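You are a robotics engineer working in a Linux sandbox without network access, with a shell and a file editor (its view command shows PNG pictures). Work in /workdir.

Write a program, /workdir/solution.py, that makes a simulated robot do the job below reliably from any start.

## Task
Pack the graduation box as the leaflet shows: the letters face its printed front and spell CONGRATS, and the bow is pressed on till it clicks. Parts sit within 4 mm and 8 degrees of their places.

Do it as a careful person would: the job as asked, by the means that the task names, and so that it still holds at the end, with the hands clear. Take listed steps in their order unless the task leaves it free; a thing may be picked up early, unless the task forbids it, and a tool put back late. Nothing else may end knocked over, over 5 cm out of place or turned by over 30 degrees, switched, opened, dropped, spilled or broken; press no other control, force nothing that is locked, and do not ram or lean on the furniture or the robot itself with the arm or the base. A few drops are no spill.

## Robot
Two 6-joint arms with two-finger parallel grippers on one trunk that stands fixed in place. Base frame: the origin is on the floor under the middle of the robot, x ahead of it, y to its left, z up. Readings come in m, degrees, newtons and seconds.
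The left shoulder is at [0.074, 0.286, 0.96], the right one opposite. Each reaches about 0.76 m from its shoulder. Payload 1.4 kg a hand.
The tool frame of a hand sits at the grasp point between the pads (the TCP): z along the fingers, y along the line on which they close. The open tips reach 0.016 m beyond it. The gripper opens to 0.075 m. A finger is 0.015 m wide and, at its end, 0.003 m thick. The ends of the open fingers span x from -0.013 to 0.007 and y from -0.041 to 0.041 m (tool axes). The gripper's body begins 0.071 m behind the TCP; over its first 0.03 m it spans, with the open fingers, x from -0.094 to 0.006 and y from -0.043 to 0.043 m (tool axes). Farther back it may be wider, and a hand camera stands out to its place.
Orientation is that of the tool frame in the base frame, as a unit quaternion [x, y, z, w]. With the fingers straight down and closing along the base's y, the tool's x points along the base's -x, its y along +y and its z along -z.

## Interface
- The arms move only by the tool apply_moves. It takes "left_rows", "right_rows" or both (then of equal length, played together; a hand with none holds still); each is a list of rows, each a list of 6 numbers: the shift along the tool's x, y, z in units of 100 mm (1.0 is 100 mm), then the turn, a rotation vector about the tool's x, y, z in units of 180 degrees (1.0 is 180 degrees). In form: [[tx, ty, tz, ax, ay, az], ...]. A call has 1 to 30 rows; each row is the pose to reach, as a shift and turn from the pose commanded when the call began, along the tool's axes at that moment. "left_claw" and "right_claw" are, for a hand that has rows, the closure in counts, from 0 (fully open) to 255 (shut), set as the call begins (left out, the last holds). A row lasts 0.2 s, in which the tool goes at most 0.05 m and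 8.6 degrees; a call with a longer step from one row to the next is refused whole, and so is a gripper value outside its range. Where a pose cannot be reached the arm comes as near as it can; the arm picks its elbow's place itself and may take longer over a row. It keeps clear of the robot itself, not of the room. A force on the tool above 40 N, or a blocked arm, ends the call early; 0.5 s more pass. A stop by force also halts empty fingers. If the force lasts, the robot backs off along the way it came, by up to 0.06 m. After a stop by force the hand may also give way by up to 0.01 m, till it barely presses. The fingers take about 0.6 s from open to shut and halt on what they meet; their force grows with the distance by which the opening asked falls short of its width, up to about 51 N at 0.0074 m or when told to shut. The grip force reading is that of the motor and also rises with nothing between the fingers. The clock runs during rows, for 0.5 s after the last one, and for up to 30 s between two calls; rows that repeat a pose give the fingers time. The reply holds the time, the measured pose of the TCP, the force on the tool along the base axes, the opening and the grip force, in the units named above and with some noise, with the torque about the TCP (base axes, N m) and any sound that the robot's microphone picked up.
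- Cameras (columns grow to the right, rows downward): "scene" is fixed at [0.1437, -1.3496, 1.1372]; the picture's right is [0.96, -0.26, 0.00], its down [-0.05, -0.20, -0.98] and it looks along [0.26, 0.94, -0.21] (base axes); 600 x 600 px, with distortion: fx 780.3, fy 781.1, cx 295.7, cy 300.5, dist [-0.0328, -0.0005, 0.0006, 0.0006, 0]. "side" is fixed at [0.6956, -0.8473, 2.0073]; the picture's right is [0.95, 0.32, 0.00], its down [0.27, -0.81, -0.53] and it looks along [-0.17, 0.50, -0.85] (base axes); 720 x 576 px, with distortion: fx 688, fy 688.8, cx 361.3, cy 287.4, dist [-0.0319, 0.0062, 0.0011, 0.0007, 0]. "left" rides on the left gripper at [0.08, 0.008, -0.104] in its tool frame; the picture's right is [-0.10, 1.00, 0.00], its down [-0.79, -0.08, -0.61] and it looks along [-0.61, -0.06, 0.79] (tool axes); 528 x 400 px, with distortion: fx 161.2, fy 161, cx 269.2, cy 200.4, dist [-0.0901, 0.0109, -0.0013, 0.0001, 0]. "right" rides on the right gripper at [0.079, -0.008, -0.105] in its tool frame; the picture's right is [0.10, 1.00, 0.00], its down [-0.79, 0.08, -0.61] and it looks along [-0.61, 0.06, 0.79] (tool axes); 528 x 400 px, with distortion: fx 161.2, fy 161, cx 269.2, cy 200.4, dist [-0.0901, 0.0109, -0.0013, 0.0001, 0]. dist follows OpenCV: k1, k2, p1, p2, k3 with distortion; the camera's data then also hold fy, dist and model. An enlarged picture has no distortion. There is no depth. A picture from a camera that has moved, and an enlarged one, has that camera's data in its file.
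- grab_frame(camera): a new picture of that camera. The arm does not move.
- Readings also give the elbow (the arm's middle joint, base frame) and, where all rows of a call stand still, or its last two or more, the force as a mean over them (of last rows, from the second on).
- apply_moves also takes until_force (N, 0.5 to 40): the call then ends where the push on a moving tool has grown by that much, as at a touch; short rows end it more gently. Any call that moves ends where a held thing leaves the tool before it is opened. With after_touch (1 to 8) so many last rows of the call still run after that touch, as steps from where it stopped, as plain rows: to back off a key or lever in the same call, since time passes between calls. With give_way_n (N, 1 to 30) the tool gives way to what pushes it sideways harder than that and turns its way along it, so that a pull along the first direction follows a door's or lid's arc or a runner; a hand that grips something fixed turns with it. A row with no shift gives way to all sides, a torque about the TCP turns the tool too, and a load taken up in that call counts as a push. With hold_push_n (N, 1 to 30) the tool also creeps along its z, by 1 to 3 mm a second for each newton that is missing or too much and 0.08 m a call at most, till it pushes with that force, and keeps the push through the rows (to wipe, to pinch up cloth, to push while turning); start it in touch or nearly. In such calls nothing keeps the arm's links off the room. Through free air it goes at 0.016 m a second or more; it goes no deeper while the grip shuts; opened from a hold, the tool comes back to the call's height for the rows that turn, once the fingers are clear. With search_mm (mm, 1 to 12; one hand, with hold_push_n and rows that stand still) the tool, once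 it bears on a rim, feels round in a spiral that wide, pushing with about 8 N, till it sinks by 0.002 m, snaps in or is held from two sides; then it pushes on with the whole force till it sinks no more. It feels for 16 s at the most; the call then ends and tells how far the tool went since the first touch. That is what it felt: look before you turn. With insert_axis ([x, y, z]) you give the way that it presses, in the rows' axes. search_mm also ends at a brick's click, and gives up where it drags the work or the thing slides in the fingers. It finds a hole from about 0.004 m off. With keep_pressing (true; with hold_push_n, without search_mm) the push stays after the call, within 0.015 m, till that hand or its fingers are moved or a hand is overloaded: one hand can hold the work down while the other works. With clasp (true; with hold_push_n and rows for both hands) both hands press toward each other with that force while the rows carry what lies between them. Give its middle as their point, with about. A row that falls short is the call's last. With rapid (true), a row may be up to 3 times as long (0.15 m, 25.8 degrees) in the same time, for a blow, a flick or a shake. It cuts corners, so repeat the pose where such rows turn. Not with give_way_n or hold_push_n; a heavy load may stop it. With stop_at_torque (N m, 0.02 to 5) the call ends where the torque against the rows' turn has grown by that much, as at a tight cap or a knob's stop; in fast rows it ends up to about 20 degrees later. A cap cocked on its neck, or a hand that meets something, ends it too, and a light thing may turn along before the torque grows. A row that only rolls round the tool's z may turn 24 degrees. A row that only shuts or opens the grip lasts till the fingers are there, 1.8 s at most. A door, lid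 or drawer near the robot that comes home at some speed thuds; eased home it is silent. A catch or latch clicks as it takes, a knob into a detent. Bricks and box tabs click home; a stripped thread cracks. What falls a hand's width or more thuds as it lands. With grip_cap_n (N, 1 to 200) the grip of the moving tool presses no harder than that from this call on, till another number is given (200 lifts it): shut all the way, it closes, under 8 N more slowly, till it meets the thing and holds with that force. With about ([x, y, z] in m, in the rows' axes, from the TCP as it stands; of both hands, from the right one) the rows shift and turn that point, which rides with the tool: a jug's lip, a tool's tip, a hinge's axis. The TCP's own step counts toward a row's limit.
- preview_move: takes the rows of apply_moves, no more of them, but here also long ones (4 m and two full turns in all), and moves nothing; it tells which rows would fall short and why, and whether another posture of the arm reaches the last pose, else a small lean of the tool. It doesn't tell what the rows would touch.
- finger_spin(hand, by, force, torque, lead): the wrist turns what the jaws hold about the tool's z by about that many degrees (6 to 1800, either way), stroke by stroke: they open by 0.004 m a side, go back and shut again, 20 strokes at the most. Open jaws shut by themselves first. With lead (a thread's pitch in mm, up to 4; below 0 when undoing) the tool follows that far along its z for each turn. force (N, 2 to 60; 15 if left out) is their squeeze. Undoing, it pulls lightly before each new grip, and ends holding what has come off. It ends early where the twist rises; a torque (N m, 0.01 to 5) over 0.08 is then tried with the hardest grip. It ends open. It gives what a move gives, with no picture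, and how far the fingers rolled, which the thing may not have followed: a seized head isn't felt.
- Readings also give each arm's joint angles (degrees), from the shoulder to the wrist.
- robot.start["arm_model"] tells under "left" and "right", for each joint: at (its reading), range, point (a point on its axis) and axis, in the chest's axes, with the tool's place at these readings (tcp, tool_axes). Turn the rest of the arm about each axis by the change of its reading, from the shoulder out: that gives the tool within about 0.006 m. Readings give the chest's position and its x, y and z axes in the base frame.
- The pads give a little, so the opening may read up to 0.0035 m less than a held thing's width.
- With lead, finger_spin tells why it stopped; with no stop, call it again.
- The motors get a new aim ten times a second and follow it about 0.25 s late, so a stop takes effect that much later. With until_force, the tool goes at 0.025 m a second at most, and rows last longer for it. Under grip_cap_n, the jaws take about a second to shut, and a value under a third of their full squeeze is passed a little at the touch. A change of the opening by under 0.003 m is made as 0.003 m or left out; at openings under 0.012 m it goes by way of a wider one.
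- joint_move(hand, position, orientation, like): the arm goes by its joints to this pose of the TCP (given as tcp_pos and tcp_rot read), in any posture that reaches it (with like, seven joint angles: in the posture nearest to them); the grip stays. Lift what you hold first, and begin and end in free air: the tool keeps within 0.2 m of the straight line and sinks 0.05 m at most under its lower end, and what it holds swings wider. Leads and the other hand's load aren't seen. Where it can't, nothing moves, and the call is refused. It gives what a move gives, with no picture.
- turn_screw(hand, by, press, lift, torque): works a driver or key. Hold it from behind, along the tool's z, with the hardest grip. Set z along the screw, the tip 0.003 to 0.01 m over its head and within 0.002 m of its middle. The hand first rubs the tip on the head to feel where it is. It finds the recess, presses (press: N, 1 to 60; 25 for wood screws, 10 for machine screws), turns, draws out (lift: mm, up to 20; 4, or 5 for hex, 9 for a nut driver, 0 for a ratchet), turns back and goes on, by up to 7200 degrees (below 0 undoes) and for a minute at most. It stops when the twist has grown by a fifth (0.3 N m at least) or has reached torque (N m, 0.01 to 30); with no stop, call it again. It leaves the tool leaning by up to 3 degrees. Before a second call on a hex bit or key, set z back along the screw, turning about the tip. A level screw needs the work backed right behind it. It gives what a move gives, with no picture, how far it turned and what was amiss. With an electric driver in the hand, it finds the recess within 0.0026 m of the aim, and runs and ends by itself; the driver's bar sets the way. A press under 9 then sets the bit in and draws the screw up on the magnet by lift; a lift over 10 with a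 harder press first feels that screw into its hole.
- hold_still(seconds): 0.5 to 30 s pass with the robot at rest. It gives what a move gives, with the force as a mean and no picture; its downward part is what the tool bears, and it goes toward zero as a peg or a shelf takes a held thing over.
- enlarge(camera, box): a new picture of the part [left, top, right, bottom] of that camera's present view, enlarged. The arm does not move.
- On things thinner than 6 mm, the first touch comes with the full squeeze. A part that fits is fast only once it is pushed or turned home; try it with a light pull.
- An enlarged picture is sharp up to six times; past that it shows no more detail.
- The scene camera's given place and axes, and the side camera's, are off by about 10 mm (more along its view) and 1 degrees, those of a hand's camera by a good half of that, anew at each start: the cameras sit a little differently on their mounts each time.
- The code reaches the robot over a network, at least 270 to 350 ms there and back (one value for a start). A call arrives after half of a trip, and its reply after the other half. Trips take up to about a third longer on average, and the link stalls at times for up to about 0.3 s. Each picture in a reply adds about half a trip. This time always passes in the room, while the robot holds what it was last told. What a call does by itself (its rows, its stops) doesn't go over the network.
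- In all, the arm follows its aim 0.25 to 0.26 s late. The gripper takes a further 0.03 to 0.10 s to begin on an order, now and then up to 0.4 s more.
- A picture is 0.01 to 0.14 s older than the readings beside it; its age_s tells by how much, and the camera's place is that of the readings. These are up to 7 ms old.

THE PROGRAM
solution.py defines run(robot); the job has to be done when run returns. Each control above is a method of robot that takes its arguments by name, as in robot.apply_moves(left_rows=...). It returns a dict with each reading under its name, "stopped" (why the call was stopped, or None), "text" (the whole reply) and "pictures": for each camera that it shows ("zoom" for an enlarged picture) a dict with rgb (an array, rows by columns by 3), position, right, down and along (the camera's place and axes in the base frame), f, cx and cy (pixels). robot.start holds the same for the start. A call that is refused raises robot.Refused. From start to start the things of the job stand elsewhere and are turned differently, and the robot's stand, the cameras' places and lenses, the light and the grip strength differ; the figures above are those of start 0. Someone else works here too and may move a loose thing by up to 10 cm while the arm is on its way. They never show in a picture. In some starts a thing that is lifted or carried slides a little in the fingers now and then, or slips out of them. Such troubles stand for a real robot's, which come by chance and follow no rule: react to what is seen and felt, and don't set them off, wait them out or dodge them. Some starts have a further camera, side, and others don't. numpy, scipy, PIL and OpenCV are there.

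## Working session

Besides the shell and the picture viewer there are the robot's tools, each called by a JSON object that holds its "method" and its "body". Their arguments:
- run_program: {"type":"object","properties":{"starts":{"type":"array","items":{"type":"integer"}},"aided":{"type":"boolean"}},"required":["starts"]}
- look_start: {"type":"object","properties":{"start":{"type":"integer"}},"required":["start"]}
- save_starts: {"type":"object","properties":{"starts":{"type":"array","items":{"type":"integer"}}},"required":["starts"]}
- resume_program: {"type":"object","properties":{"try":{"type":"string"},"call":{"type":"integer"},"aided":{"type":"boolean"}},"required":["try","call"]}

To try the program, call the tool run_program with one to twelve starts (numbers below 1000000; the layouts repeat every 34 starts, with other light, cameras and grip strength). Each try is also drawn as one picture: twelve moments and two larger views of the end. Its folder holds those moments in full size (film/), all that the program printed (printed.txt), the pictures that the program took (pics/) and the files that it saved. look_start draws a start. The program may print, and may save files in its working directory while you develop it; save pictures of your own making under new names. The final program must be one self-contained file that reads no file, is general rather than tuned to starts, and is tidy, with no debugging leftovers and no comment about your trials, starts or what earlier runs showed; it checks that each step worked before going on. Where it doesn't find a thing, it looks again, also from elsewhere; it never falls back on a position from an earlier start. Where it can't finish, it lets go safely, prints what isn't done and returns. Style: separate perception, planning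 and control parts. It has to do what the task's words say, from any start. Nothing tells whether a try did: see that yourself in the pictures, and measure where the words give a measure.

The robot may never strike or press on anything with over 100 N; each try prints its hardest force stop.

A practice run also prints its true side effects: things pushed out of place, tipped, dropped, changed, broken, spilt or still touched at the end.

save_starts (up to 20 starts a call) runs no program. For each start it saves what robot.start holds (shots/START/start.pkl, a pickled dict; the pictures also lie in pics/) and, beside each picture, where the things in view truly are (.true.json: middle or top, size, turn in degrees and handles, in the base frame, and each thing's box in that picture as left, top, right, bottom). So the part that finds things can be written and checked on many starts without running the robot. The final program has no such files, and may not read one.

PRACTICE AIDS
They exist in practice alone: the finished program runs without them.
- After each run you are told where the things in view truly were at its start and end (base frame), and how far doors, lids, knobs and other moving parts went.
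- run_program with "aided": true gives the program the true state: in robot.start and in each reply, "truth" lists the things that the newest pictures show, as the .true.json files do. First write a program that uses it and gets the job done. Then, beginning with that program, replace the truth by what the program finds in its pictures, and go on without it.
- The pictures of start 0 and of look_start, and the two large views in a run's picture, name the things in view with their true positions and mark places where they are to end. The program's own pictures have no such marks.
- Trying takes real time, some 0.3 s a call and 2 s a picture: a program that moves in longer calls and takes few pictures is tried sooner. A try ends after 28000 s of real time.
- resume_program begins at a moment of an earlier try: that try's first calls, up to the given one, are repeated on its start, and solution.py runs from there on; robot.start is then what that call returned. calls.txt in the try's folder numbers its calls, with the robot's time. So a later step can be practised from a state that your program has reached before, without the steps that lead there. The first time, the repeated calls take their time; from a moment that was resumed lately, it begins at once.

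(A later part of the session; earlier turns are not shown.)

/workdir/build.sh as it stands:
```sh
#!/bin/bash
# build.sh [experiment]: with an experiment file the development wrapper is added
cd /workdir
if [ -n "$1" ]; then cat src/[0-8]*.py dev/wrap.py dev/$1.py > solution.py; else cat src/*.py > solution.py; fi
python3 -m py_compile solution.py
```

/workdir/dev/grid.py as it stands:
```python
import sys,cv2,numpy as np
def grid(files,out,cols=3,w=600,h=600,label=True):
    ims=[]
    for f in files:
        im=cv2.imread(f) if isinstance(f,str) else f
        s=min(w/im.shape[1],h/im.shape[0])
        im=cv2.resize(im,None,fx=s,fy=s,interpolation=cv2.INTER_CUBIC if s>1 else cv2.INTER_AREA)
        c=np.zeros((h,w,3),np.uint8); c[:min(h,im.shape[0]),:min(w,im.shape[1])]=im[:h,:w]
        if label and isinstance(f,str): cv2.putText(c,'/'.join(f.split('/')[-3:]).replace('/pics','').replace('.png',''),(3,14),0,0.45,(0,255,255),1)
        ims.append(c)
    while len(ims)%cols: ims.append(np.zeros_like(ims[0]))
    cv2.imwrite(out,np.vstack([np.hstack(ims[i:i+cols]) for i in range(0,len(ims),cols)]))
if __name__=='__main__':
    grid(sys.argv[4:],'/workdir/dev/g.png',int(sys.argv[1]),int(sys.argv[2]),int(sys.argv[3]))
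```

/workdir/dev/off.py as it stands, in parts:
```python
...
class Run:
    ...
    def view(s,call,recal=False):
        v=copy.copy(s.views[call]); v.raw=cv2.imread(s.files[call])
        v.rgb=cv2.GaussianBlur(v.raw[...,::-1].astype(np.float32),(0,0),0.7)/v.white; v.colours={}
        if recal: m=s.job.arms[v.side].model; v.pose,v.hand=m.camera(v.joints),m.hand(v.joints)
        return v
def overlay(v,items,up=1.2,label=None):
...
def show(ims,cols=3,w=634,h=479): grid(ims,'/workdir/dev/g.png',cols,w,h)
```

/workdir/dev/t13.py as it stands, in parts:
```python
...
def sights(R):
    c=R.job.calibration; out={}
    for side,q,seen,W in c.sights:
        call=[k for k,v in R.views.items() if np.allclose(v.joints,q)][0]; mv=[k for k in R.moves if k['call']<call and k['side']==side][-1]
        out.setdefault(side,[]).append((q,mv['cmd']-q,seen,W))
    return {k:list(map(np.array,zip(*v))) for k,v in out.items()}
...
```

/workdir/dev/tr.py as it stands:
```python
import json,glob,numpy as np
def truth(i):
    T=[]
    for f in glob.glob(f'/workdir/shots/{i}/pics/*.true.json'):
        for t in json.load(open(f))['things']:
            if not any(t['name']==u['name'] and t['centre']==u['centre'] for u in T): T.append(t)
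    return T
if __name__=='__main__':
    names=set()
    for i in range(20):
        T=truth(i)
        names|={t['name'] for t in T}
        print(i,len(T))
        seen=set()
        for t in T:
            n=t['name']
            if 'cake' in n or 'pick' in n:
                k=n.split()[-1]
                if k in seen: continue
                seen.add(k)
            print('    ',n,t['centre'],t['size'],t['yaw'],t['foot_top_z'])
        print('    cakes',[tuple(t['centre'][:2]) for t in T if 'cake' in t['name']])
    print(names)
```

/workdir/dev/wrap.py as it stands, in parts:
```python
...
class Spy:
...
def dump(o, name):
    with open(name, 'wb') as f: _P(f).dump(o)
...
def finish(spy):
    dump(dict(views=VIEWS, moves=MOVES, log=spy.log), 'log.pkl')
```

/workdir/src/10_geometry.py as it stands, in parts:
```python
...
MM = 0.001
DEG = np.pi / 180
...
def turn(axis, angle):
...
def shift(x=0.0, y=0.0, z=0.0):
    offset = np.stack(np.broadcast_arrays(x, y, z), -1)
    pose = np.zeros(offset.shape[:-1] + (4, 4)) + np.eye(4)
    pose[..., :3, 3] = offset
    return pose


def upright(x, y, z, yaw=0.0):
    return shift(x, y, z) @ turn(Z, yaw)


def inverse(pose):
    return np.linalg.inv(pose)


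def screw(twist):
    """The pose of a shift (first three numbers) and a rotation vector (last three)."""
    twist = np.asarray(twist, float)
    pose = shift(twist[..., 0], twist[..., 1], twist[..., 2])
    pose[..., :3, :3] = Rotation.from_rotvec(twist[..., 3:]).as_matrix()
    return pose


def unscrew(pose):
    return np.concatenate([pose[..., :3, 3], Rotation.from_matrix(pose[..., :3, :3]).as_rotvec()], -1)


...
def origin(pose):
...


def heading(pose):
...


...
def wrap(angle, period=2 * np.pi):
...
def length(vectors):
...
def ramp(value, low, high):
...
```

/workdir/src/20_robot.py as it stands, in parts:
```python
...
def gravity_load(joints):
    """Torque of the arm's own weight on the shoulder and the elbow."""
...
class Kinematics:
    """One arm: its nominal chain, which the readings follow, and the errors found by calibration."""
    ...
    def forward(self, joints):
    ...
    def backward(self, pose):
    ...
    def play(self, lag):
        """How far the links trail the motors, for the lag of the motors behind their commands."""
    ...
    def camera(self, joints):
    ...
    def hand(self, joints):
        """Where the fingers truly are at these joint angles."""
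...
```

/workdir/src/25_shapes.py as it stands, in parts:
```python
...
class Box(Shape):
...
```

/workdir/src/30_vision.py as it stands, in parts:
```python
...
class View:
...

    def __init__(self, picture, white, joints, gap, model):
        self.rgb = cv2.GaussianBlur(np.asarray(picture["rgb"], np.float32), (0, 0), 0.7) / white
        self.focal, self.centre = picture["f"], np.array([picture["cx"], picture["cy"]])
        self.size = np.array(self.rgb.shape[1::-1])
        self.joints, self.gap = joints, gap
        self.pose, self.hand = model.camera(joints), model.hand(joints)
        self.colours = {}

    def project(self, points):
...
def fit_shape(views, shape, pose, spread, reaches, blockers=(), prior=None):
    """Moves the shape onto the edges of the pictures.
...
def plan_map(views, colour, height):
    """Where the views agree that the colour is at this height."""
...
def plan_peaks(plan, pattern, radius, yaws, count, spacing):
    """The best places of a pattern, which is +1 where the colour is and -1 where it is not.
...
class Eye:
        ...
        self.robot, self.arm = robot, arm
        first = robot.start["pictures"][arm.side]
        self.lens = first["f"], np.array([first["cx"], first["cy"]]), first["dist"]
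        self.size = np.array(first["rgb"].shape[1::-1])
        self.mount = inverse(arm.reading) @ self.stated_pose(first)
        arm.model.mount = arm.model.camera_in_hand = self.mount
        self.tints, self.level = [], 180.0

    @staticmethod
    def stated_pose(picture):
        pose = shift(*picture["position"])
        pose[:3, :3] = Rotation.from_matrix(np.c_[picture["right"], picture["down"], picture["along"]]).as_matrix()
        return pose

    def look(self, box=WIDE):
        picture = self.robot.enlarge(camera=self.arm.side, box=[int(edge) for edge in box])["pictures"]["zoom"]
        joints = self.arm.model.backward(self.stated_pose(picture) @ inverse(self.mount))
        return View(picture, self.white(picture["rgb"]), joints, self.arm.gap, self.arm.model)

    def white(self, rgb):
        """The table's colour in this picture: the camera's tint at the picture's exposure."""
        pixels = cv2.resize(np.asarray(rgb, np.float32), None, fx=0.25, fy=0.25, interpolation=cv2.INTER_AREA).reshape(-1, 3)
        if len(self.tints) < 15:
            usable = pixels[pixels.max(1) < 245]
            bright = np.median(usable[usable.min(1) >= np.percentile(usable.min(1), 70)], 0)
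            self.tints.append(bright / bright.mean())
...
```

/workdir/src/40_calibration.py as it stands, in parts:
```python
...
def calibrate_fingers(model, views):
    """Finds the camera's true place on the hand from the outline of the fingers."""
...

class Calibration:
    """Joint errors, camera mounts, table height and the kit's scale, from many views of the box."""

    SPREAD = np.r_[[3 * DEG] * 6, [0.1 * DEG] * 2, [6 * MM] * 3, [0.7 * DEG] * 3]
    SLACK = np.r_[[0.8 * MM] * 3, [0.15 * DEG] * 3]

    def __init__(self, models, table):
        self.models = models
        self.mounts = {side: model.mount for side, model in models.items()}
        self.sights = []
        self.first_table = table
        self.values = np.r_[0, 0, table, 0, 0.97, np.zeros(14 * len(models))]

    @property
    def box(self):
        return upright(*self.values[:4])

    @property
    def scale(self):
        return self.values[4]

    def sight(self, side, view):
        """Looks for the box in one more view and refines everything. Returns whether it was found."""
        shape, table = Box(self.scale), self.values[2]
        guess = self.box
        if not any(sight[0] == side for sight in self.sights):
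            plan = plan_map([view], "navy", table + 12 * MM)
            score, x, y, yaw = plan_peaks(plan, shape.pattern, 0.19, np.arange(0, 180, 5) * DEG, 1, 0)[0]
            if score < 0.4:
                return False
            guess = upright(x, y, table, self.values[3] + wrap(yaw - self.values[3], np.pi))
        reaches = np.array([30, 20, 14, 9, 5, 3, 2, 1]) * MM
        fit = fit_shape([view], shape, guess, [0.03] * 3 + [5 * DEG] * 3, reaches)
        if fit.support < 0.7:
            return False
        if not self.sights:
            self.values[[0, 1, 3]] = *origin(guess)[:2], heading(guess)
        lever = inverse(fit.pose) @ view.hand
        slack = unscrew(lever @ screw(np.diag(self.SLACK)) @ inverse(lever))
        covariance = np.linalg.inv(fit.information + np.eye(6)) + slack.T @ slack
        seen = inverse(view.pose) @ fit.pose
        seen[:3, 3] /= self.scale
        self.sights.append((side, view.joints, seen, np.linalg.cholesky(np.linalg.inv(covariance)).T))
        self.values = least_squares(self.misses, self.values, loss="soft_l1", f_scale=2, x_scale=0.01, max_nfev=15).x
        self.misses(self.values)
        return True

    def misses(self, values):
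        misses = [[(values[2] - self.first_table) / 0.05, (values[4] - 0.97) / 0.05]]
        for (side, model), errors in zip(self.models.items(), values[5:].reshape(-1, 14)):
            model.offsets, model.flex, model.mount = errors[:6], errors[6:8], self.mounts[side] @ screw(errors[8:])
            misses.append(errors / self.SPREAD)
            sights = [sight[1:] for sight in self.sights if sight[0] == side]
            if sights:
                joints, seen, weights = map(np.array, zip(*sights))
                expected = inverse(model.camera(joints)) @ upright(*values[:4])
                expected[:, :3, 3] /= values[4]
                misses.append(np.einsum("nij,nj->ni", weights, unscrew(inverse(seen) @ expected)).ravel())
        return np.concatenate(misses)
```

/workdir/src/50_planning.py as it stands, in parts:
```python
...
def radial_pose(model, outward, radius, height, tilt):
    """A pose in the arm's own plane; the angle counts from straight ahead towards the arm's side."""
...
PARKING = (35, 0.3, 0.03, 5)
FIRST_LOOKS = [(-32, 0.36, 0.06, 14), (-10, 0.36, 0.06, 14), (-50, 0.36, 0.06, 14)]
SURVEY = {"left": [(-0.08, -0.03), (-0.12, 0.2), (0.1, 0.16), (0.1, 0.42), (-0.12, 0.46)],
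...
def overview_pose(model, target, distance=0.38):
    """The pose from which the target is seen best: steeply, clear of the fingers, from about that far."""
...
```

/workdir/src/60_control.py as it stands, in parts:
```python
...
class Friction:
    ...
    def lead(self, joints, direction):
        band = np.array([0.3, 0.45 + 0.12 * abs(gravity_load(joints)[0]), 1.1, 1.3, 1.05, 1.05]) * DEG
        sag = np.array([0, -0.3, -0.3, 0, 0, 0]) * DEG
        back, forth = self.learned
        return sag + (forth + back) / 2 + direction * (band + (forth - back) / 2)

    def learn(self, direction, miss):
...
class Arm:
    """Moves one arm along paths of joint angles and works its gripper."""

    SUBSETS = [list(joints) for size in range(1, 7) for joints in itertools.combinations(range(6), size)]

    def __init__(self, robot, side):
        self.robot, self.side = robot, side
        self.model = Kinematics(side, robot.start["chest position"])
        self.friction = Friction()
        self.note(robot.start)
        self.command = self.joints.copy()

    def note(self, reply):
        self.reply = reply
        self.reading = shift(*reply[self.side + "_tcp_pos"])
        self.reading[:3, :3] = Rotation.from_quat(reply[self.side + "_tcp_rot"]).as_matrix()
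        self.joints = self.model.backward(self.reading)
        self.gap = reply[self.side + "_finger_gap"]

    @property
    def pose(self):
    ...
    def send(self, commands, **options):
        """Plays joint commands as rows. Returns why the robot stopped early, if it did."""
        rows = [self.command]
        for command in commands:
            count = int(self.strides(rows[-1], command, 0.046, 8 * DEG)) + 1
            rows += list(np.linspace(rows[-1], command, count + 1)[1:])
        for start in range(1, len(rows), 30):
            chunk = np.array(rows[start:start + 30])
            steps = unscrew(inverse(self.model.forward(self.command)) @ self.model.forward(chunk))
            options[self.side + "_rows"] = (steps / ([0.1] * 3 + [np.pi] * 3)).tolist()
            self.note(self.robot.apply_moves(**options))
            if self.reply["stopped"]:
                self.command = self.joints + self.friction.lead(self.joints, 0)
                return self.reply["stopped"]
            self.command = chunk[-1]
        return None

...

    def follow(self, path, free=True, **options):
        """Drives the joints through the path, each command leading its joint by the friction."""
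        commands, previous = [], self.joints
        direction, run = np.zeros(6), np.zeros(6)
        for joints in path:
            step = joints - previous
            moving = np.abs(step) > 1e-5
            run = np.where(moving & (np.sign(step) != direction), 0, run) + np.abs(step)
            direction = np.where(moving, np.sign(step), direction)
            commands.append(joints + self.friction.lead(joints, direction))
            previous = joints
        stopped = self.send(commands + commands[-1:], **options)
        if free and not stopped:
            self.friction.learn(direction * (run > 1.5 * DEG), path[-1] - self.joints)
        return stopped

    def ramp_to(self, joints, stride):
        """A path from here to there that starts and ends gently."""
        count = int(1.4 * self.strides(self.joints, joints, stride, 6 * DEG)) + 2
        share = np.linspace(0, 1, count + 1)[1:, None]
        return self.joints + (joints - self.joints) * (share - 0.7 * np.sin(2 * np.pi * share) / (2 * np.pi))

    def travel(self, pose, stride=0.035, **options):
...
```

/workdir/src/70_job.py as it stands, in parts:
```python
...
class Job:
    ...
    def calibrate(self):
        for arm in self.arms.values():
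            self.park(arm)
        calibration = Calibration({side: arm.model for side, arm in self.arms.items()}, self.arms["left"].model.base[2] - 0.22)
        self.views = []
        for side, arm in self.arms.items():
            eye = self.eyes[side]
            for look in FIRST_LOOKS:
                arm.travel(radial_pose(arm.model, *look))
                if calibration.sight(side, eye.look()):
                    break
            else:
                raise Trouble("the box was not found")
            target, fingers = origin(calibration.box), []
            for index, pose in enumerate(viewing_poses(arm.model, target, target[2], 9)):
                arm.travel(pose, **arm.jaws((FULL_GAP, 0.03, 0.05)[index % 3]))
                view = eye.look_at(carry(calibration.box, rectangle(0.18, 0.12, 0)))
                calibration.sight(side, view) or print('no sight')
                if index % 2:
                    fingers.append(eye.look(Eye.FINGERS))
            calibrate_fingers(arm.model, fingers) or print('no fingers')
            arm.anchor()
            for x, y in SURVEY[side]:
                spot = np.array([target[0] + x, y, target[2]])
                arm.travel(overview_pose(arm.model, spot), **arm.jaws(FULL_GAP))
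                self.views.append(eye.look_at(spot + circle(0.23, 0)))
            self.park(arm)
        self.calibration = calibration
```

```bash
cd /workdir && python3 - <<'EOF'
import re
p='src/40_calibration.py'; s=open(p).read()
i=s.index('class Calibration:')
s=s[:i]+'''class Calibration:
    """The errors of both arms, the table's height and the kit's scale, from many views of the box."""

    USUAL = np.r_[np.zeros(6), 0.05 * DEG, 0.03 * DEG, np.zeros(9), Kinematics.BACKLASH, -0.3 * DEG, -0.7 * DEG]
    SPREAD = np.r_[np.array([0.6, 0.6, 0.6, 3.5, 2.5, 2.5, 0.05, 0.05]) * DEG, [7 * MM] * 3, [0.5 * DEG] * 3, [0.03] * 3,
                   0.2 * Kinematics.BACKLASH, [0.4 * DEG] * 2]
    SLACK = np.r_[[0.6 * MM] * 3, [0.12 * DEG] * 3]
    MIDDLE = np.array([0, 25, 80, 70, 90, 0]) * DEG

    def __init__(self, models, table):
        self.models = models
        self.mounts = {side: model.mount for side, model in models.items()}
        self.sights = {side: [] for side in models}
        self.errors = {side: np.zeros(len(self.SPREAD)) for side in models}
        self.first_table = table
        self.kit = np.array([0, 0, table, 0, 0.97])

    @property
    def box(self):
        return upright(*self.kit[:4])

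    @property
    def scale(self):
        return self.kit[4]

    def sight(self, side, view):
        """Looks for the box in one more view and refines that arm. Returns whether it was found."""
        shape, guess = Box(self.scale), self.box
        if not self.sights[side]:
            plan = plan_map([view], "navy", self.kit[2] + 12 * MM)
            score, x, y, yaw = plan_peaks(plan, shape.pattern, 0.19, np.arange(0, 180, 5) * DEG, 1, 0)[0]
            if score < 0.4:
                return False
            guess = upright(x, y, self.kit[2], self.kit[3] + wrap(yaw - self.kit[3], np.pi))
        reaches = np.array([30, 20, 14, 9, 5, 3, 2, 1]) * MM
        fit = fit_shape([view], shape, guess, [0.03] * 3 + [5 * DEG] * 3, reaches)
        if fit.support < 0.7:
            return False
        first_arm = not any(sights for other, sights in self.sights.items() if other != side)
        if first_arm and not self.sights[side]:
            self.kit[[0, 1, 3]] = *origin(guess)[:2], heading(guess)
        lever = inverse(fit.pose) @ view.hand
        stretched = ramp(view.joints[2], 45 * DEG, 25 * DEG)
        slack = unscrew(lever @ screw(np.diag(self.SLACK * (1 + stretched))) @ inverse(lever))
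        covariance = np.linalg.inv(fit.information + np.eye(6)) + slack.T @ slack
        seen = inverse(view.pose) @ fit.pose
        seen[:3, 3] /= self.scale
        self.sights[side].append((view.joints, view.lag, seen, np.linalg.cholesky(np.linalg.inv(covariance)).T))
        self.refine([side], first_arm, 6)
        return True

    def refine(self, sides, with_kit=True, rounds=30):
        def misses(values):
            if with_kit:
                self.kit = values[-5:].copy()
            self.errors.update(zip(sides, values[:len(sides) * len(self.SPREAD)].reshape(len(sides), -1).copy()))
            usual = [(self.kit[2] - self.first_table) / 0.05, (self.scale - 0.97) / 0.05]
            return np.concatenate([usual] + [self.apply(side) for side in sides])

        values = np.concatenate([self.errors[side] for side in sides] + [self.kit] * with_kit)
        steps = np.r_[np.ones(len(sides) * len(self.SPREAD)), [0.01] * 5 * with_kit]
        misses(least_squares(misses, values, loss="soft_l1", f_scale=2, x_scale=steps, max_nfev=rounds).x)

    def apply(self, side):
        """Puts the errors into the arm's model. Returns how badly they fit, in standard deviations."""
        model = self.models[side]
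        values = self.USUAL + self.errors[side] * self.SPREAD
        model.offsets, model.flex, mount, model.drift, model.backlash, tilt = np.split(values, [6, 8, 14, 17, 23])
        model.mount = self.mounts[side] @ screw(mount)
        model.stance = shift(*model.base) @ turn(X, model.sign * tilt[0]) @ turn(Y, tilt[1]) @ shift(*-model.base)
        astray = origin(model.camera(self.MIDDLE) @ inverse(model.mount)) - origin(model.forward(self.MIDDLE))
        return np.r_[self.errors[side], astray / (6 * MM), self.misfit(side).ravel()]

    def misfit(self, side):
        model = self.models[side]
        joints, lags, seen, weights = map(np.array, zip(*self.sights[side]))
        expected = inverse(model.camera(joints + model.play(lags))) @ self.box
        expected[:, :3, 3] /= self.scale
        return np.einsum("nij,nj->ni", weights, unscrew(inverse(seen) @ expected))
'''
open(p,'w').write(s)

p='src/30_vision.py'; s=open(p).read()
s=s.replace('''    def __init__(self, picture, white, joints, gap, model):''','''    def __init__(self, picture, white, joints, lag, gap, model):''')
s=s.replace('''        self.joints, self.gap = joints, gap
        self.pose, self.hand = model.camera(joints), model.hand(joints)
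        self.colours = {}
''','''        self.joints, self.lag, self.gap, self.model = joints, lag, gap, model
        self.colours = {}
        self.locate()

    def locate(self):
        """Takes the camera's place from the arm's model as it now stands."""
        self.pose = self.model.camera(self.joints + self.model.play(self.lag))
        self.hand = self.pose @ inverse(self.model.camera_in_hand)
''')
s=s.replace("joints, self.arm.gap, self.arm.model)","joints, self.arm.lag, self.arm.gap, self.arm.model)")
open(p,'w').write(s)

p='src/60_control.py'; s=open(p).read()
s=s.replace('''        band = np.array([0.3, 0.45 + 0.12 * abs(gravity_load(joints)[0]), 1.1, 1.3, 1.05, 1.05]) * DEG''','''        band = np.array([0.45, 0.55 + 0.12 * abs(gravity_load(joints)[0]), 1.1, 1.3, 1.2, 1.05]) * DEG''')
s=s.replace('''        self.note(robot.start)
        self.command = self.joints.copy()
''','''        self.note(robot.start)
        self.command, self.lag = self.motors.copy(), np.zeros(6)
''')
s=s.replace('''        self.joints = self.model.backward(self.reading)
        self.gap = reply[self.side + "_finger_gap"]

''','''        self.motors = self.model.backward(self.reading)
        self.gap = reply[self.side + "_finger_gap"]

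    @property
    def joints(self):
        return self.motors + self.model.play(self.lag)

''')
open(p,'w').write(s)
EOF
sed -n 1,30p src/60_control.py
```

```text
# ======================================================================================
# Control
# ======================================================================================

class Friction:
    """How far a joint's command has to run ahead of the joint, refined from every free move."""

    LEAST_STEP = np.array([0.3, 0.7, 0.5, 0.9, 0.6, 0.6]) * DEG
    SCATTER = np.array([0.08, 0.25, 0.17, 0.25, 0.18, 0.25]) * DEG

    def __init__(self):
        self.learned = np.zeros((2, 6))
        self.count = np.zeros((2, 6))

    def lead(self, joints, direction):
        band = np.array([0.45, 0.55 + 0.12 * abs(gravity_load(joints)[0]), 1.1, 1.3, 1.2, 1.05]) * DEG
        sag = np.array([0, -0.3, -0.3, 0, 0, 0]) * DEG
        back, forth = self.learned
        return sag + (forth + back) / 2 + direction * (band + (forth - back) / 2)

    def learn(self, direction, miss):
        for joint in np.flatnonzero(direction):
            index = (int(direction[joint] > 0), joint)
            self.count[index] += 1
            self.learned[index] += np.clip(miss[joint], -DEG, DEG) * max(1 / (self.count[index] + 1), 0.15)


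class Arm:
```

```bash
cd /workdir && python3 - <<'EOF'
p='src/60_control.py'; s=open(p).read()
i=s.index('    def lead(self, joints, direction):'); j=s.index('    def learn(')
s=s[:i]+'''    @staticmethod
    def lag(joints, direction):
        band = np.array([0.3, 0.45 + 0.12 * abs(gravity_load(joints)[0]), 1.1, 1.3, 1.05, 1.05]) * DEG
        return np.array([0, -0.3, -0.3, 0, 0, 0]) * DEG + direction * band

    def lead(self, joints, direction):
        back, forth = self.learned
        return self.lag(joints, direction) + (forth + back) / 2 + direction * (forth - back) / 2

'''+s[j:]
i=s.index('    def follow('); j=s.index('    def ramp_to(')
s=s[:i]+'''    def follow(self, path, free=True, **options):
        """Drives the joints through the path, each command leading its joint by the friction."""
        easing = self.EASING * (self.friction.lag(self.joints, 0) - self.lag)
        commands, previous = [], self.joints
        direction, run = np.zeros(6), np.zeros(6)
        for joints in path:
            step = joints - previous
            moving = np.abs(step) > 1e-5
            run = np.where(moving & (np.sign(step) != direction), 0, run) + np.abs(step)
            direction = np.where(moving, np.sign(step), direction)
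            lag = np.where(direction, self.friction.lag(joints, direction), self.lag + easing)
            leading = joints - self.model.play(lag) + self.friction.lead(joints, direction)
            commands.append(np.where(direction, leading, self.command + easing))
            previous = joints
        self.lag = lag
        stopped = self.send(commands + commands[-1:], **options)
        if free and not stopped:
            self.friction.learn(direction * (run > 1.5 * DEG), path[-1] - self.joints)
        return stopped

'''+s[j:]
s=s.replace('''                self.command = self.joints + self.friction.lead(self.joints, 0)
''','''                self.lag = self.friction.lag(self.motors, 0)
                self.command = self.motors + self.lag
''')
s=s.replace('''    SUBSETS = [list''','''    EASING = np.array([0, 0.6, 0.7, 0.6, 0, 0])
    SUBSETS = [list''')
open(p,'w').write(s)
p='src/70_job.py'; s=open(p).read()
s=s.replace("target[2], 9)","target[2], 11)")
s=s.replace('''            calibrate_fingers(arm.model, fingers) or print('no fingers')
''','''            calibration.refine([other for other in self.arms if calibration.sights[other]])
            calibrate_fingers(arm.model, fingers) or print('no fingers')
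''')
s=s.replace('''        self.calibration = calibration''','''        self.calibration = calibration
        for view in self.views:
            view.locate()''')
open(p,'w').write(s)
EOF
cat > dev/x1.py <<'EOF'
def run(robot):
    spy = Spy(robot); t0 = _time.process_time(); np.set_printoptions(precision=1, suppress=True, linewidth=170)
    try:
        job = Job(spy); job.calibrate(); c = job.calibration
        tb = robot.start['truth'][0] if 'truth' in robot.start else None
        print('box', np.round(c.kit * [1000, 1000, 1000, 1 / DEG, 278], 1), 'cpu', round(_time.process_time() - t0), 'clock', spy.log[-1][3]['clock'])
        for s in c.sights: print(s, length(c.misfit(s)), 'err', round(float(np.sum(c.errors[s] ** 2)), 1))
        dump(job, 'job.pkl')
    finally: finish(spy)
EOF
./build.sh x1
```

```text
(no output)
```

{"method": "run_program", "body": {"starts": [1,7,15,17], "aided": true}}

```text
start 1: the program ran to its end; ended at 155 s after 82 calls; force stops 0; side effects: none; picture: runs/021_start1/film.png
truly, at the start (base frame, m): graduation gift box middle [0.504, 0.026, 0.749], turned -91.0 degrees; card insert middle [0.62, -0.343, 0.754], turned 89.0 degrees; chocolate bite cake middle [0.414, 0.3, 0.756], turned 139.0 degrees; lemon bite cake middle [0.31, 0.128, 0.756], turned 105.0 degrees; red velvet bite cake middle [0.638, 0.05, 0.756], turned -74.0 degrees; lemon bite cake middle [0.523, 0.227, 0.756], turned -130.0 degrees; lemon bite cake middle [0.41, 0.559, 0.756], turned -138.0 degrees; red velvet bite cake middle [0.481, 0.482, 0.756], turned -82.0 degrees; lemon bite cake middle [0.489, 0.403, 0.756], turned -3.0 degrees; chocolate bite cake middle [0.325, 0.206, 0.756], turned 102.0 degrees; red letter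 pick middle [0.448, -0.302, 0.768], turned -92.0 degrees; orange letter pick middle [0.499, -0.354, 0.768], turned -92.0 degrees; yellow letter pick middle [0.451, -0.201, 0.768], turned -92.0 degrees; green letter pick middle [0.502, -0.253, 0.768], turned -92.0 degrees; teal letter pick middle [0.447, -0.352, 0.768], turned -92.0 degrees; blue letter pick middle [0.503, -0.202, 0.768], turned -92.0 degrees
truly, at the end (base frame, m): graduation gift box middle [0.504, 0.026, 0.749], turned -91.0 degrees; card insert middle [0.62, -0.343, 0.754], turned 89.0 degrees; chocolate bite cake middle [0.414, 0.3, 0.756], turned 139.0 degrees; lemon bite cake middle [0.31, 0.128, 0.756], turned 105.0 degrees; red velvet bite cake middle [0.638, 0.05, 0.756], turned -74.0 degrees; lemon bite cake middle [0.523, 0.227, 0.756], turned -130.0 degrees; lemon bite cake middle [0.41, 0.559, 0.756], turned -138.0 degrees; red velvet bite cake middle [0.481, 0.482, 0.756], turned -82.0 degrees; lemon bite cake middle [0.489, 0.403, 0.756], turned -3.0 degrees; chocolate bite cake middle [0.325, 0.206, 0.756], turned 102.0 degrees; red letter pick middle [0.448, -0.302, 0.768], turned -92.0 degrees; orange letter pick middle [0.499, -0.354, 0.768], turned -92.0 degrees; yellow letter pick middle [0.451, -0.201, 0.768], turned -92.0 degrees; green letter pick middle [0.502, -0.253, 0.768], turned -92.0 degrees; teal letter pick middle [0.447, -0.352, 0.768], turned -92.0 degrees; blue letter pick middle [0.503, -0.202, 0.768], turned -92.0 degrees
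box [508.2  29.7 738.8 -90.9 270.2] cpu 7 clock 155.1
left [2.1 0.4 0.6 0.6 0.4 2.8 0.9 1.2 1.1 0.8 1.1 1.1] err 10.8
right [1.7 0.6 0.7 1.1 0.8 0.9 0.3 0.8 1.2 1.  1.2 3.8] err 5.2

start 7: the program ran to its end; ended at 156 s after 82 calls; force stops 0; side effects: none; picture: runs/021_start7/film.png
truly, at the start (base frame, m): graduation gift box middle [0.636, -0.09, 0.744], turned 93.0 degrees; card insert middle [0.586, -0.448, 0.749], turned 79.0 degrees; chocolate bite cake middle [0.469, 0.032, 0.751], turned -59.0 degrees; lemon bite cake middle [0.398, 0.441, 0.751], turned -97.0 degrees; red velvet bite cake middle [0.371, 0.184, 0.751], turned -73.0 degrees; lemon bite cake middle [0.465, 0.123, 0.751], turned -55.0 degrees; lemon bite cake middle [0.372, -0.002, 0.751], turned 12.0 degrees; red velvet bite cake middle [0.37, 0.338, 0.751], turned 83.0 degrees; lemon bite cake middle [0.443, 0.245, 0.751], turned -69.0 degrees; chocolate bite cake middle [0.442, 0.354, 0.751], turned -180.0 degrees; red letter pick middle [0.396, -0.321, 0.763], turned -87.0 degrees; orange letter pick middle [0.45, -0.368, 0.763], turned -87.0 degrees; yellow letter pick middle [0.39, -0.222, 0.763], turned -87.0 degrees; green letter pick middle [0.445, -0.269, 0.763], turned -87.0 degrees; teal letter pick middle [0.398, -0.371, 0.763], turned -87.0 degrees; blue letter pick middle [0.442, -0.219, 0.763], turned -87.0 degrees
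truly, at the end (base frame, m): graduation gift box middle [0.636, -0.09, 0.744], turned 93.0 degrees; card insert middle [0.586, -0.448, 0.749], turned 79.0 degrees; chocolate bite cake middle [0.469, 0.032, 0.751], turned -59.0 degrees; lemon bite cake middle [0.398, 0.441, 0.751], turned -97.0 degrees; red velvet bite cake middle [0.371, 0.184, 0.751], turned -73.0 degrees; lemon bite cake middle [0.465, 0.123, 0.751], turned -55.0 degrees; lemon bite cake middle [0.372, -0.002, 0.751], turned 12.0 degrees; red velvet bite cake middle [0.37, 0.338, 0.751], turned 83.0 degrees; lemon bite cake middle [0.443, 0.245, 0.751], turned -69.0 degrees; chocolate bite cake middle [0.442, 0.354, 0.751], turned -180.0 degrees; red letter pick middle [0.396, -0.321, 0.763], turned -87.0 degrees; orange letter pick middle [0.45, -0.368, 0.763], turned -87.0 degrees; yellow letter pick middle [0.39, -0.222, 0.763], turned -87.0 degrees; green letter pick middle [0.445, -0.269, 0.763], turned -87.0 degrees; teal letter pick middle [0.398, -0.371, 0.763], turned -87.0 degrees; blue letter pick middle [0.442, -0.219, 0.763], turned -87.0 degrees
box [636.4 -82.9 731.1 -86.9 266.1] cpu 9 clock 155.9
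left [0.5 0.4 0.2 0.9 0.7 1.2 0.5 0.3 0.7 1.1 0.7 0.6] err 3.7
right [1.1 0.6 0.4 0.8 0.7 0.8 0.7 0.9 1.1 1.  0.6 0.6] err 4.8

start 15: the program ran to its end; ended at 147 s after 82 calls; force stops 0; side effects: none; picture: runs/021_start15/film.png
truly, at the start (base frame, m): graduation gift box middle [0.586, 0.038, 0.746], turned -88.0 degrees; card insert middle [0.778, -0.282, 0.751], turned -6.0 degrees; chocolate bite cake middle [0.388, 0.257, 0.753], turned -68.0 degrees; lemon bite cake middle [0.447, 0.129, 0.753], turned -11.0 degrees; red velvet bite cake middle [0.365, 0.447, 0.753], turned -167.0 degrees; lemon bite cake middle [0.469, 0.244, 0.753], turned -55.0 degrees; lemon bite cake middle [0.397, 0.351, 0.753], turned -156.0 degrees; red velvet bite cake middle [0.471, 0.402, 0.753], turned 146.0 degrees; lemon bite cake middle [0.718, 0.11, 0.753], turned 128.0 degrees; chocolate bite cake middle [0.422, 0.035, 0.753], turned -172.0 degrees; red letter pick middle [0.475, -0.329, 0.765], turned -103.0 degrees; orange letter pick middle [0.514, -0.388, 0.765], turned -103.0 degrees; yellow letter pick middle [0.497, -0.233, 0.765], turned -103.0 degrees; green letter pick middle [0.536, -0.293, 0.765], turned -103.0 degrees; teal letter pick middle [0.464, -0.377, 0.765], turned -103.0 degrees; blue letter pick middle [0.547, -0.245, 0.765], turned -103.0 degrees
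truly, at the end (base frame, m): graduation gift box middle [0.586, 0.038, 0.746], turned -88.0 degrees; card insert middle [0.778, -0.282, 0.751], turned -6.0 degrees; chocolate bite cake middle [0.388, 0.257, 0.753], turned -68.0 degrees; lemon bite cake middle [0.447, 0.129, 0.753], turned -11.0 degrees; red velvet bite cake middle [0.365, 0.447, 0.753], turned -167.0 degrees; lemon bite cake middle [0.469, 0.244, 0.753], turned -55.0 degrees; lemon bite cake middle [0.397, 0.351, 0.753], turned -156.0 degrees; red velvet bite cake middle [0.471, 0.402, 0.753], turned 146.0 degrees; lemon bite cake middle [0.718, 0.11, 0.753], turned 128.0 degrees; chocolate bite cake middle [0.422, 0.035, 0.753], turned -172.0 degrees; red letter pick middle [0.475, -0.329, 0.765], turned -103.0 degrees; orange letter pick middle [0.514, -0.388, 0.765], turned -103.0 degrees; yellow letter pick middle [0.497, -0.233, 0.765], turned -103.0 degrees; green letter pick middle [0.536, -0.293, 0.765], turned -103.0 degrees; teal letter pick middle [0.464, -0.377, 0.765], turned -103.0 degrees; blue letter pick middle [0.547, -0.245, 0.765], turned -103.0 degrees
box [589.8  39.6 726.  -88.  268.8] cpu 8 clock 147.1
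left [3.1 2.1 2.5 2.2 1.7 1.5 1.9 1.7 1.9 4.4 3.8 3. ] err 95.0
right [5.1 2.  3.7 3.3 2.2 3.7 2.9 1.4 2.1 2.5 2.7 2.8] err 18.3

start 17: the program crashed; ended at 94 s after 49 calls; force stops 0; side effects: none; picture: runs/021_start17/film.png
truly, at the start (base frame, m): graduation gift box middle [0.606, 0.0, 0.745], turned -78.0 degrees; card insert middle [0.67, -0.336, 0.75], turned -82.0 degrees; chocolate bite cake middle [0.421, 0.213, 0.752], turned -79.0 degrees; lemon bite cake middle [0.413, 0.357, 0.752], turned -120.0 degrees; red velvet bite cake middle [0.529, 0.298, 0.752], turned 166.0 degrees; lemon bite cake middle [0.734, 0.064, 0.752], turned 4.0 degrees; lemon bite cake middle [0.395, 0.456, 0.752], turned -94.0 degrees; red velvet bite cake middle [0.499, 0.179, 0.752], turned -145.0 degrees; lemon bite cake middle [0.41, 0.142, 0.752], turned -155.0 degrees; chocolate bite cake middle [0.485, 0.514, 0.752], turned 112.0 degrees; red letter pick middle [0.495, -0.308, 0.764], turned -67.0 degrees; orange letter pick middle [0.561, -0.333, 0.764], turned -67.0 degrees; yellow letter pick middle [0.457, -0.218, 0.764], turned -67.0 degrees; green letter pick middle [0.523, -0.243, 0.764], turned -67.0 degrees; teal letter pick middle [0.514, -0.353, 0.764], turned -67.0 degrees; blue letter pick middle [0.503, -0.198, 0.764], turned -67.0 degrees
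truly, at the end (base frame, m): graduation gift box middle [0.606, 0.0, 0.745], turned -78.0 degrees; card insert middle [0.67, -0.336, 0.75], turned -82.0 degrees; chocolate bite cake middle [0.421, 0.213, 0.752], turned -79.0 degrees; lemon bite cake middle [0.413, 0.357, 0.752], turned -120.0 degrees; red velvet bite cake middle [0.529, 0.298, 0.752], turned 166.0 degrees; lemon bite cake middle [0.734, 0.064, 0.752], turned 4.0 degrees; lemon bite cake middle [0.395, 0.456, 0.752], turned -94.0 degrees; red velvet bite cake middle [0.499, 0.179, 0.752], turned -145.0 degrees; lemon bite cake middle [0.41, 0.142, 0.752], turned -155.0 degrees; chocolate bite cake middle [0.485, 0.514, 0.752], turned 112.0 degrees; red letter pick middle [0.495, -0.308, 0.764], turned -67.0 degrees; orange letter pick middle [0.561, -0.333, 0.764], turned -67.0 degrees; yellow letter pick middle [0.457, -0.218, 0.764], turned -67.0 degrees; green letter pick middle [0.523, -0.243, 0.764], turned -67.0 degrees; teal letter pick middle [0.514, -0.353, 0.764], turned -67.0 degrees; blue letter pick middle [0.503, -0.198, 0.764], turned -67.0 degrees
Traceback (most recent call last):
  File "solution.py", line 971, in run
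    job = Job(spy); job.calibrate(); c = job.calibration
                    ~~~~~~~~~~~~~^^
  File "solution.py", line 903, in calibrate
    raise Trouble("the box was not found")
<run_path>.Trouble: the box was not found
```

```bash
cd /workdir/dev && cat > t14.py <<'EOF'
from off import *
R=Run(21,17); ims=[]
for call in sorted(R.views)[-3:]:
    v=R.view(call); table=0.73
    plan = plan_map([v], "navy", table + 12 * MM); shape=Box(.97)
    score, x, y, yaw = plan_peaks(plan, shape.pattern, 0.19, np.arange(0, 180, 5) * DEG, 1, 0)[0]
    g=upright(x,y,table,yaw)
    fit = fit_shape([v], shape, g, [0.03] * 3 + [5 * DEG] * 3, np.array([30, 20, 14, 9, 5, 3, 2, 1]) * MM)
    print(call,score,x,y,yaw/DEG,fit.support,unscrew(inverse(g)@fit.pose)/([MM]*3+[DEG]*3))
    ims.append(overlay(v,[(shape,g,(0,255,0)),(shape,fit.pose)]))
show(ims)
R=Run(21,15); c=R.job.calibration
for s in c.errors: print(s,c.errors[s].round(1))
EOF
python3 t14.py
```

```text
45 0.5695361495018005 0.6670000000000005 0.034000000000000696 90.0 0.9861111111111112 [-8.556 38.402 29.104 -2.336 -4.81   9.196]
47 0.47788557410240173 0.6460000000000005 0.11500000000000077 55.0 0.11538461538461539 [ 2.754  9.435  8.626  3.262  4.664 -3.714]
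49 0.580796480178833 0.6460000000000005 0.0400000000000007 95.0 0.7808219178082192 [-6.43  15.76  12.306  5.74  -4.306  2.914]
left [ 0.4  2.9 -8.8  0.4  0.  -0.1  0.9 -1.3  0.7 -0.6 -1.6 -0.7  0.2  0.1 -0.7  0.3 -0.4 -0.2 -0.8  0.1  0.  -0.8  0.  -0.4 -0.2]
right [ 0.3  0.6 -0.8 -2.   1.1  0.2  1.4 -1.2  0.1 -1.3  0.8 -1.2  0.1  0.1 -1.1  0.1  0.4 -0.3 -1.6  0.1 -0.2 -0.2 -0.   0.2  0.6]
```

View /workdir/dev/g.png

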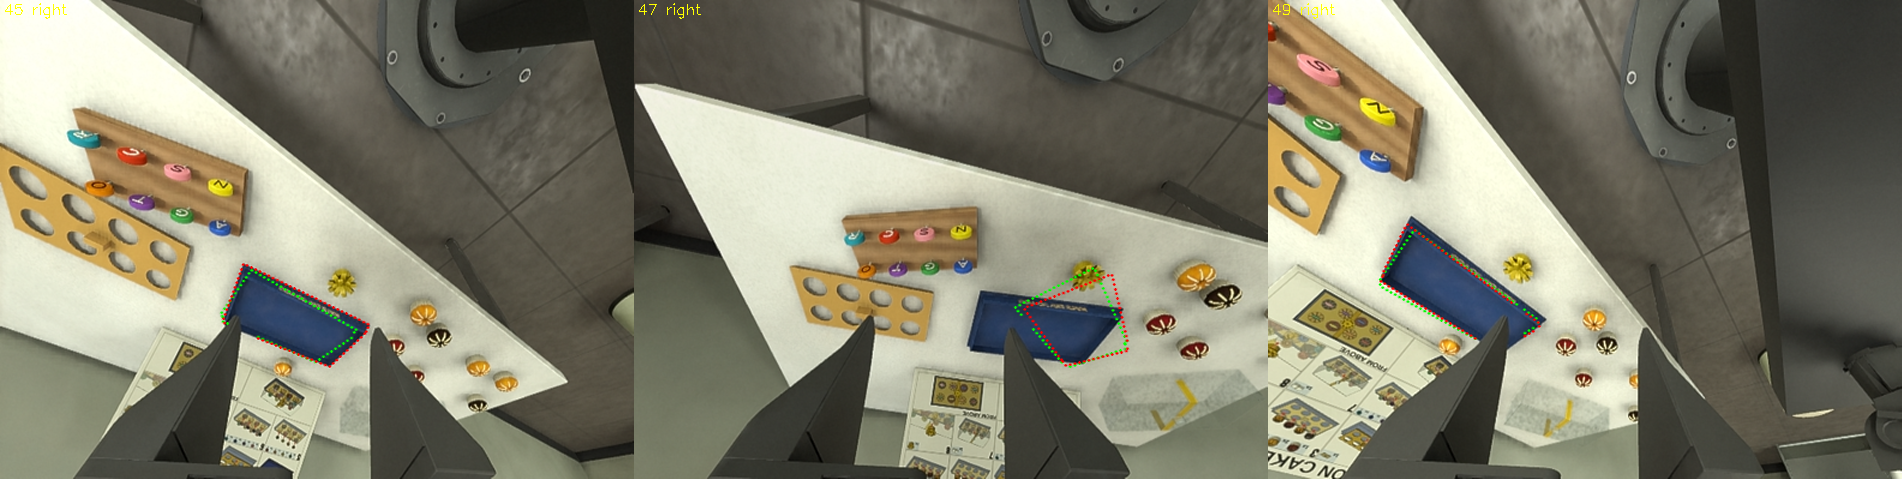

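```bash
cd /workdir/dev && cat > t15.py <<'EOF'
from off import *
np.set_printoptions(precision=1,suppress=True,linewidth=190)
R=Run(21,15); c=R.job.calibration
def cost(): return [round(float(np.sum(c.apply(s)**2)),1) for s in c.sights]
print(cost())
for s in c.errors: c.errors[s]*=0
c.refine(list(c.sights)); print(cost(), c.kit*1000)
for s in c.errors: print(s,c.errors[s].round(1)); print(length(c.misfit(s)))
for s in c.sights:
    print(np.array([np.r_[k[0]/DEG,k[1]/DEG] for k in c.sights[s]]))
EOF
python3 t15.py
```

```text
[180.4, 129.8]
[20.8, 87.7] [  588.2    39.9   733.3 -1525.8   943.6]
left [-0.5  0.7  0.5 -0.7  0.  -0.1 -0.4  0.6  0.6 -0.2 -1.4 -0.8  0.3  0.1 -0.3 -0.1  0.1  0.1 -0.4  0.1 -0.2 -0.8  0.1 -0.5 -0.5]
[2.  0.9 1.2 1.1 0.8 0.8 0.6 1.  1.1 1.  1.1 0.9]
right [ 0.6  0.9 -1.3 -1.9  1.1  0.   1.2 -1.2 -0.1 -1.3  1.5 -1.   0.3  0.3 -1.1  0.1  0.3  0.  -2.2  0.2 -0.3 -0.5  0.   1.2  0.1]
[1.9 2.  3.4 2.6 2.  2.4 1.9 2.3 1.8 2.3 2.7 1.7]
[[ 32.1  17.1  74.8  73.4  87.9  -2.    0.3   1.1  -1.4  -1.3  -1.1  -1.1]
 [ 28.   41.7  67.8  41.7  89.   -0.9  -0.3   1.5  -1.4  -1.3   1.1   1.1]
 [ 14.2  42.7  54.4  62.1  69.3 -15.2  -0.3   1.5  -1.4   1.3  -1.1  -1.1]
 [ 13.3  39.8  75.1  36.4  61.8 -12.3  -0.3  -2.    0.8  -1.3  -1.1   1.1]
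 [  9.2  31.3  78.7  51.8  53.8 -82.8  -0.3  -1.9   0.8   1.3  -1.1  -1.1]
 [ 22.3  14.  103.9  25.8  76.1 -40.8   0.3  -1.7   0.8  -1.3   1.1   1.1]
 [ 31.9  15.1 100.2  28.6 101.7  40.7   0.3   1.1  -1.4   1.3   1.1   1.1]
 [ 46.4  29.   79.8  44.2 118.2  17.1   0.3   1.3  -1.4   1.3   1.1  -1.1]
 [ 39.1  37.2  75.5  44.9 121.9  75.9  -0.3   1.4  -1.4   1.3   1.1   1.1]
 [ 38.9  53.8  31.9  79.2 113.5  54.4  -0.3   1.5  -1.4   1.3  -1.1  -1.1]
 [ 31.5  62.5  24.3  73.6  90.8 -19.6  -0.3   1.6  -1.4  -1.3  -1.1  -1.1]
 [ 13.   55.3  29.3  81.5  64.  -29.4  -0.3  -2.1   0.8   1.3  -1.1  -1.1]]
[[ 32.   17.1  74.6  73.7  87.8   0.4   0.3   1.1  -1.4  -1.3  -1.1   1.1]
 [ 33.1  40.5  64.4  49.1  89.5  -0.9   0.3   1.4  -1.4  -1.3   1.1  -1.1]
 [ 35.5  57.4  38.8  64.3 103.3  53.9   0.3   1.6  -1.4   1.3   1.1   1.1]
 [ 46.4  47.5  52.3  62.  120.   76.3   0.3  -2.1   0.8  -1.3   1.1   1.1]
 [ 40.3  34.8  75.9  42.7 109.7  55.1  -0.3  -2.    0.8  -1.3  -1.1  -1.1]
 [ 44.6  53.1  52.4  49.5 112.5   9.2   0.3   1.6  -1.4   1.3   1.1  -1.1]
 [ 52.5  66.8  22.8  85.5 122.5  33.2   0.3   1.6  -1.4   1.3   1.1   1.1]
 [ 18.5  50.5  55.9  49.4  60.4 -12.4  -0.3  -2.2   0.8  -1.3  -1.1  -1.1]
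 [ 19.5  31.4  81.4  42.   61.8 -61.3   0.3  -1.9   0.8  -1.3   1.1  -1.1]
 [ 14.6  43.5  59.9  62.6  52.5 -82.1  -0.3   1.4  -1.4   1.3  -1.1  -1.1]
 [ 12.6  63.9  18.8  84.6  51.7 -34.   -0.3   1.6  -1.4   1.3  -1.1   1.1]
 [ 34.2  26.1  91.3  29.5  88.7 -24.2   0.3  -1.9   0.8  -1.3   1.1   1.1]]
```

```bash
cd /workdir && python3 - <<'EOF'
p='src/40_calibration.py'; s=open(p).read()
i=s.index('    def sight('); j=s.index('        first_arm = ')
s=s[:i]+'''    def guesses(self, side, view):
        """Where the box may be; an arm without any sight yet may be far off."""
        if self.sights[side]:
            yield self.box
            return
        for table in self.kit[2] + np.array([0, 0.03, -0.03]):
            plan = plan_map([view], "navy", table + 12 * MM)
            score, x, y, yaw = plan_peaks(plan, Box(self.scale).pattern, 0.19, np.arange(0, 180, 5) * DEG, 1, 0)[0]
            yield upright(x, y, table, self.kit[3] + wrap(yaw - self.kit[3], np.pi))

    def sight(self, side, view):
        """Looks for the box in one more view and refines that arm. Returns whether it was found."""
        reaches = np.array([40, 30, 25, 20, 14, 9, 5, 3, 2, 1]) * MM
        fit = max((fit_shape([view], Box(self.scale), guess, [0.03] * 3 + [5 * DEG] * 3, reaches)
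                   for guess in self.guesses(side, view)), key=lambda fit: fit.support)
        if fit.support < (0.7 if self.sights[side] else 0.85) or fit.points < 40:
            return False
'''+s[j:]
s=s.replace("*origin(guess)[:2], heading(guess)","*origin(fit.pose)[:2], heading(fit.pose)")
i=s.index('        values = np.concatenate([self.errors'); j=s.index('    def apply(')
s=s[:i]+'''        errors, kit = np.concatenate([self.errors[side] for side in sides]), self.kit[:5 * with_kit]
        steps = np.r_[np.ones(len(errors)), np.full(len(kit), 0.01)]
        results = [least_squares(misses, np.r_[start, kit], loss="soft_l1", f_scale=2, x_scale=steps, max_nfev=rounds)
                   for start in (errors, 0 * errors)]
        misses(min(results, key=lambda result: result.cost).x)

'''+s[j:]
s=s.replace("self.refine([side], first_arm, 6)","self.refine([side], first_arm, 8)")
open(p,'w').write(s)
p='src/50_planning.py'; s=open(p).read()
s=s.replace("FIRST_LOOKS = [(-32, 0.36, 0.06, 14), (-10, 0.36, 0.06, 14), (-50, 0.36, 0.06, 14)]","FIRST_LOOKS = [(0.0, 0.0), (0.06, 0.0), (0.0, 0.12), (0.0, -0.12), (-0.08, 0.0)]")
open(p,'w').write(s)
p='src/40_calibration.py'; s=open(p).read()
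s=s.replace("self.kit = np.array([0, 0, table, 0, 0.97])","self.kit = np.array([0.5, 0, table, 0, 0.97])")
open(p,'w').write(s)
p='src/70_job.py'; s=open(p).read()
s=s.replace('''            for look in FIRST_LOOKS:
                arm.travel(radial_pose(arm.model, *look))
''','''            for x, y in FIRST_LOOKS:
                arm.travel(overview_pose(arm.model, origin(calibration.box) + [x, y, 0]))
''')
open(p,'w').write(s)
EOF
./build.sh x1
```

```text
(no output)
```

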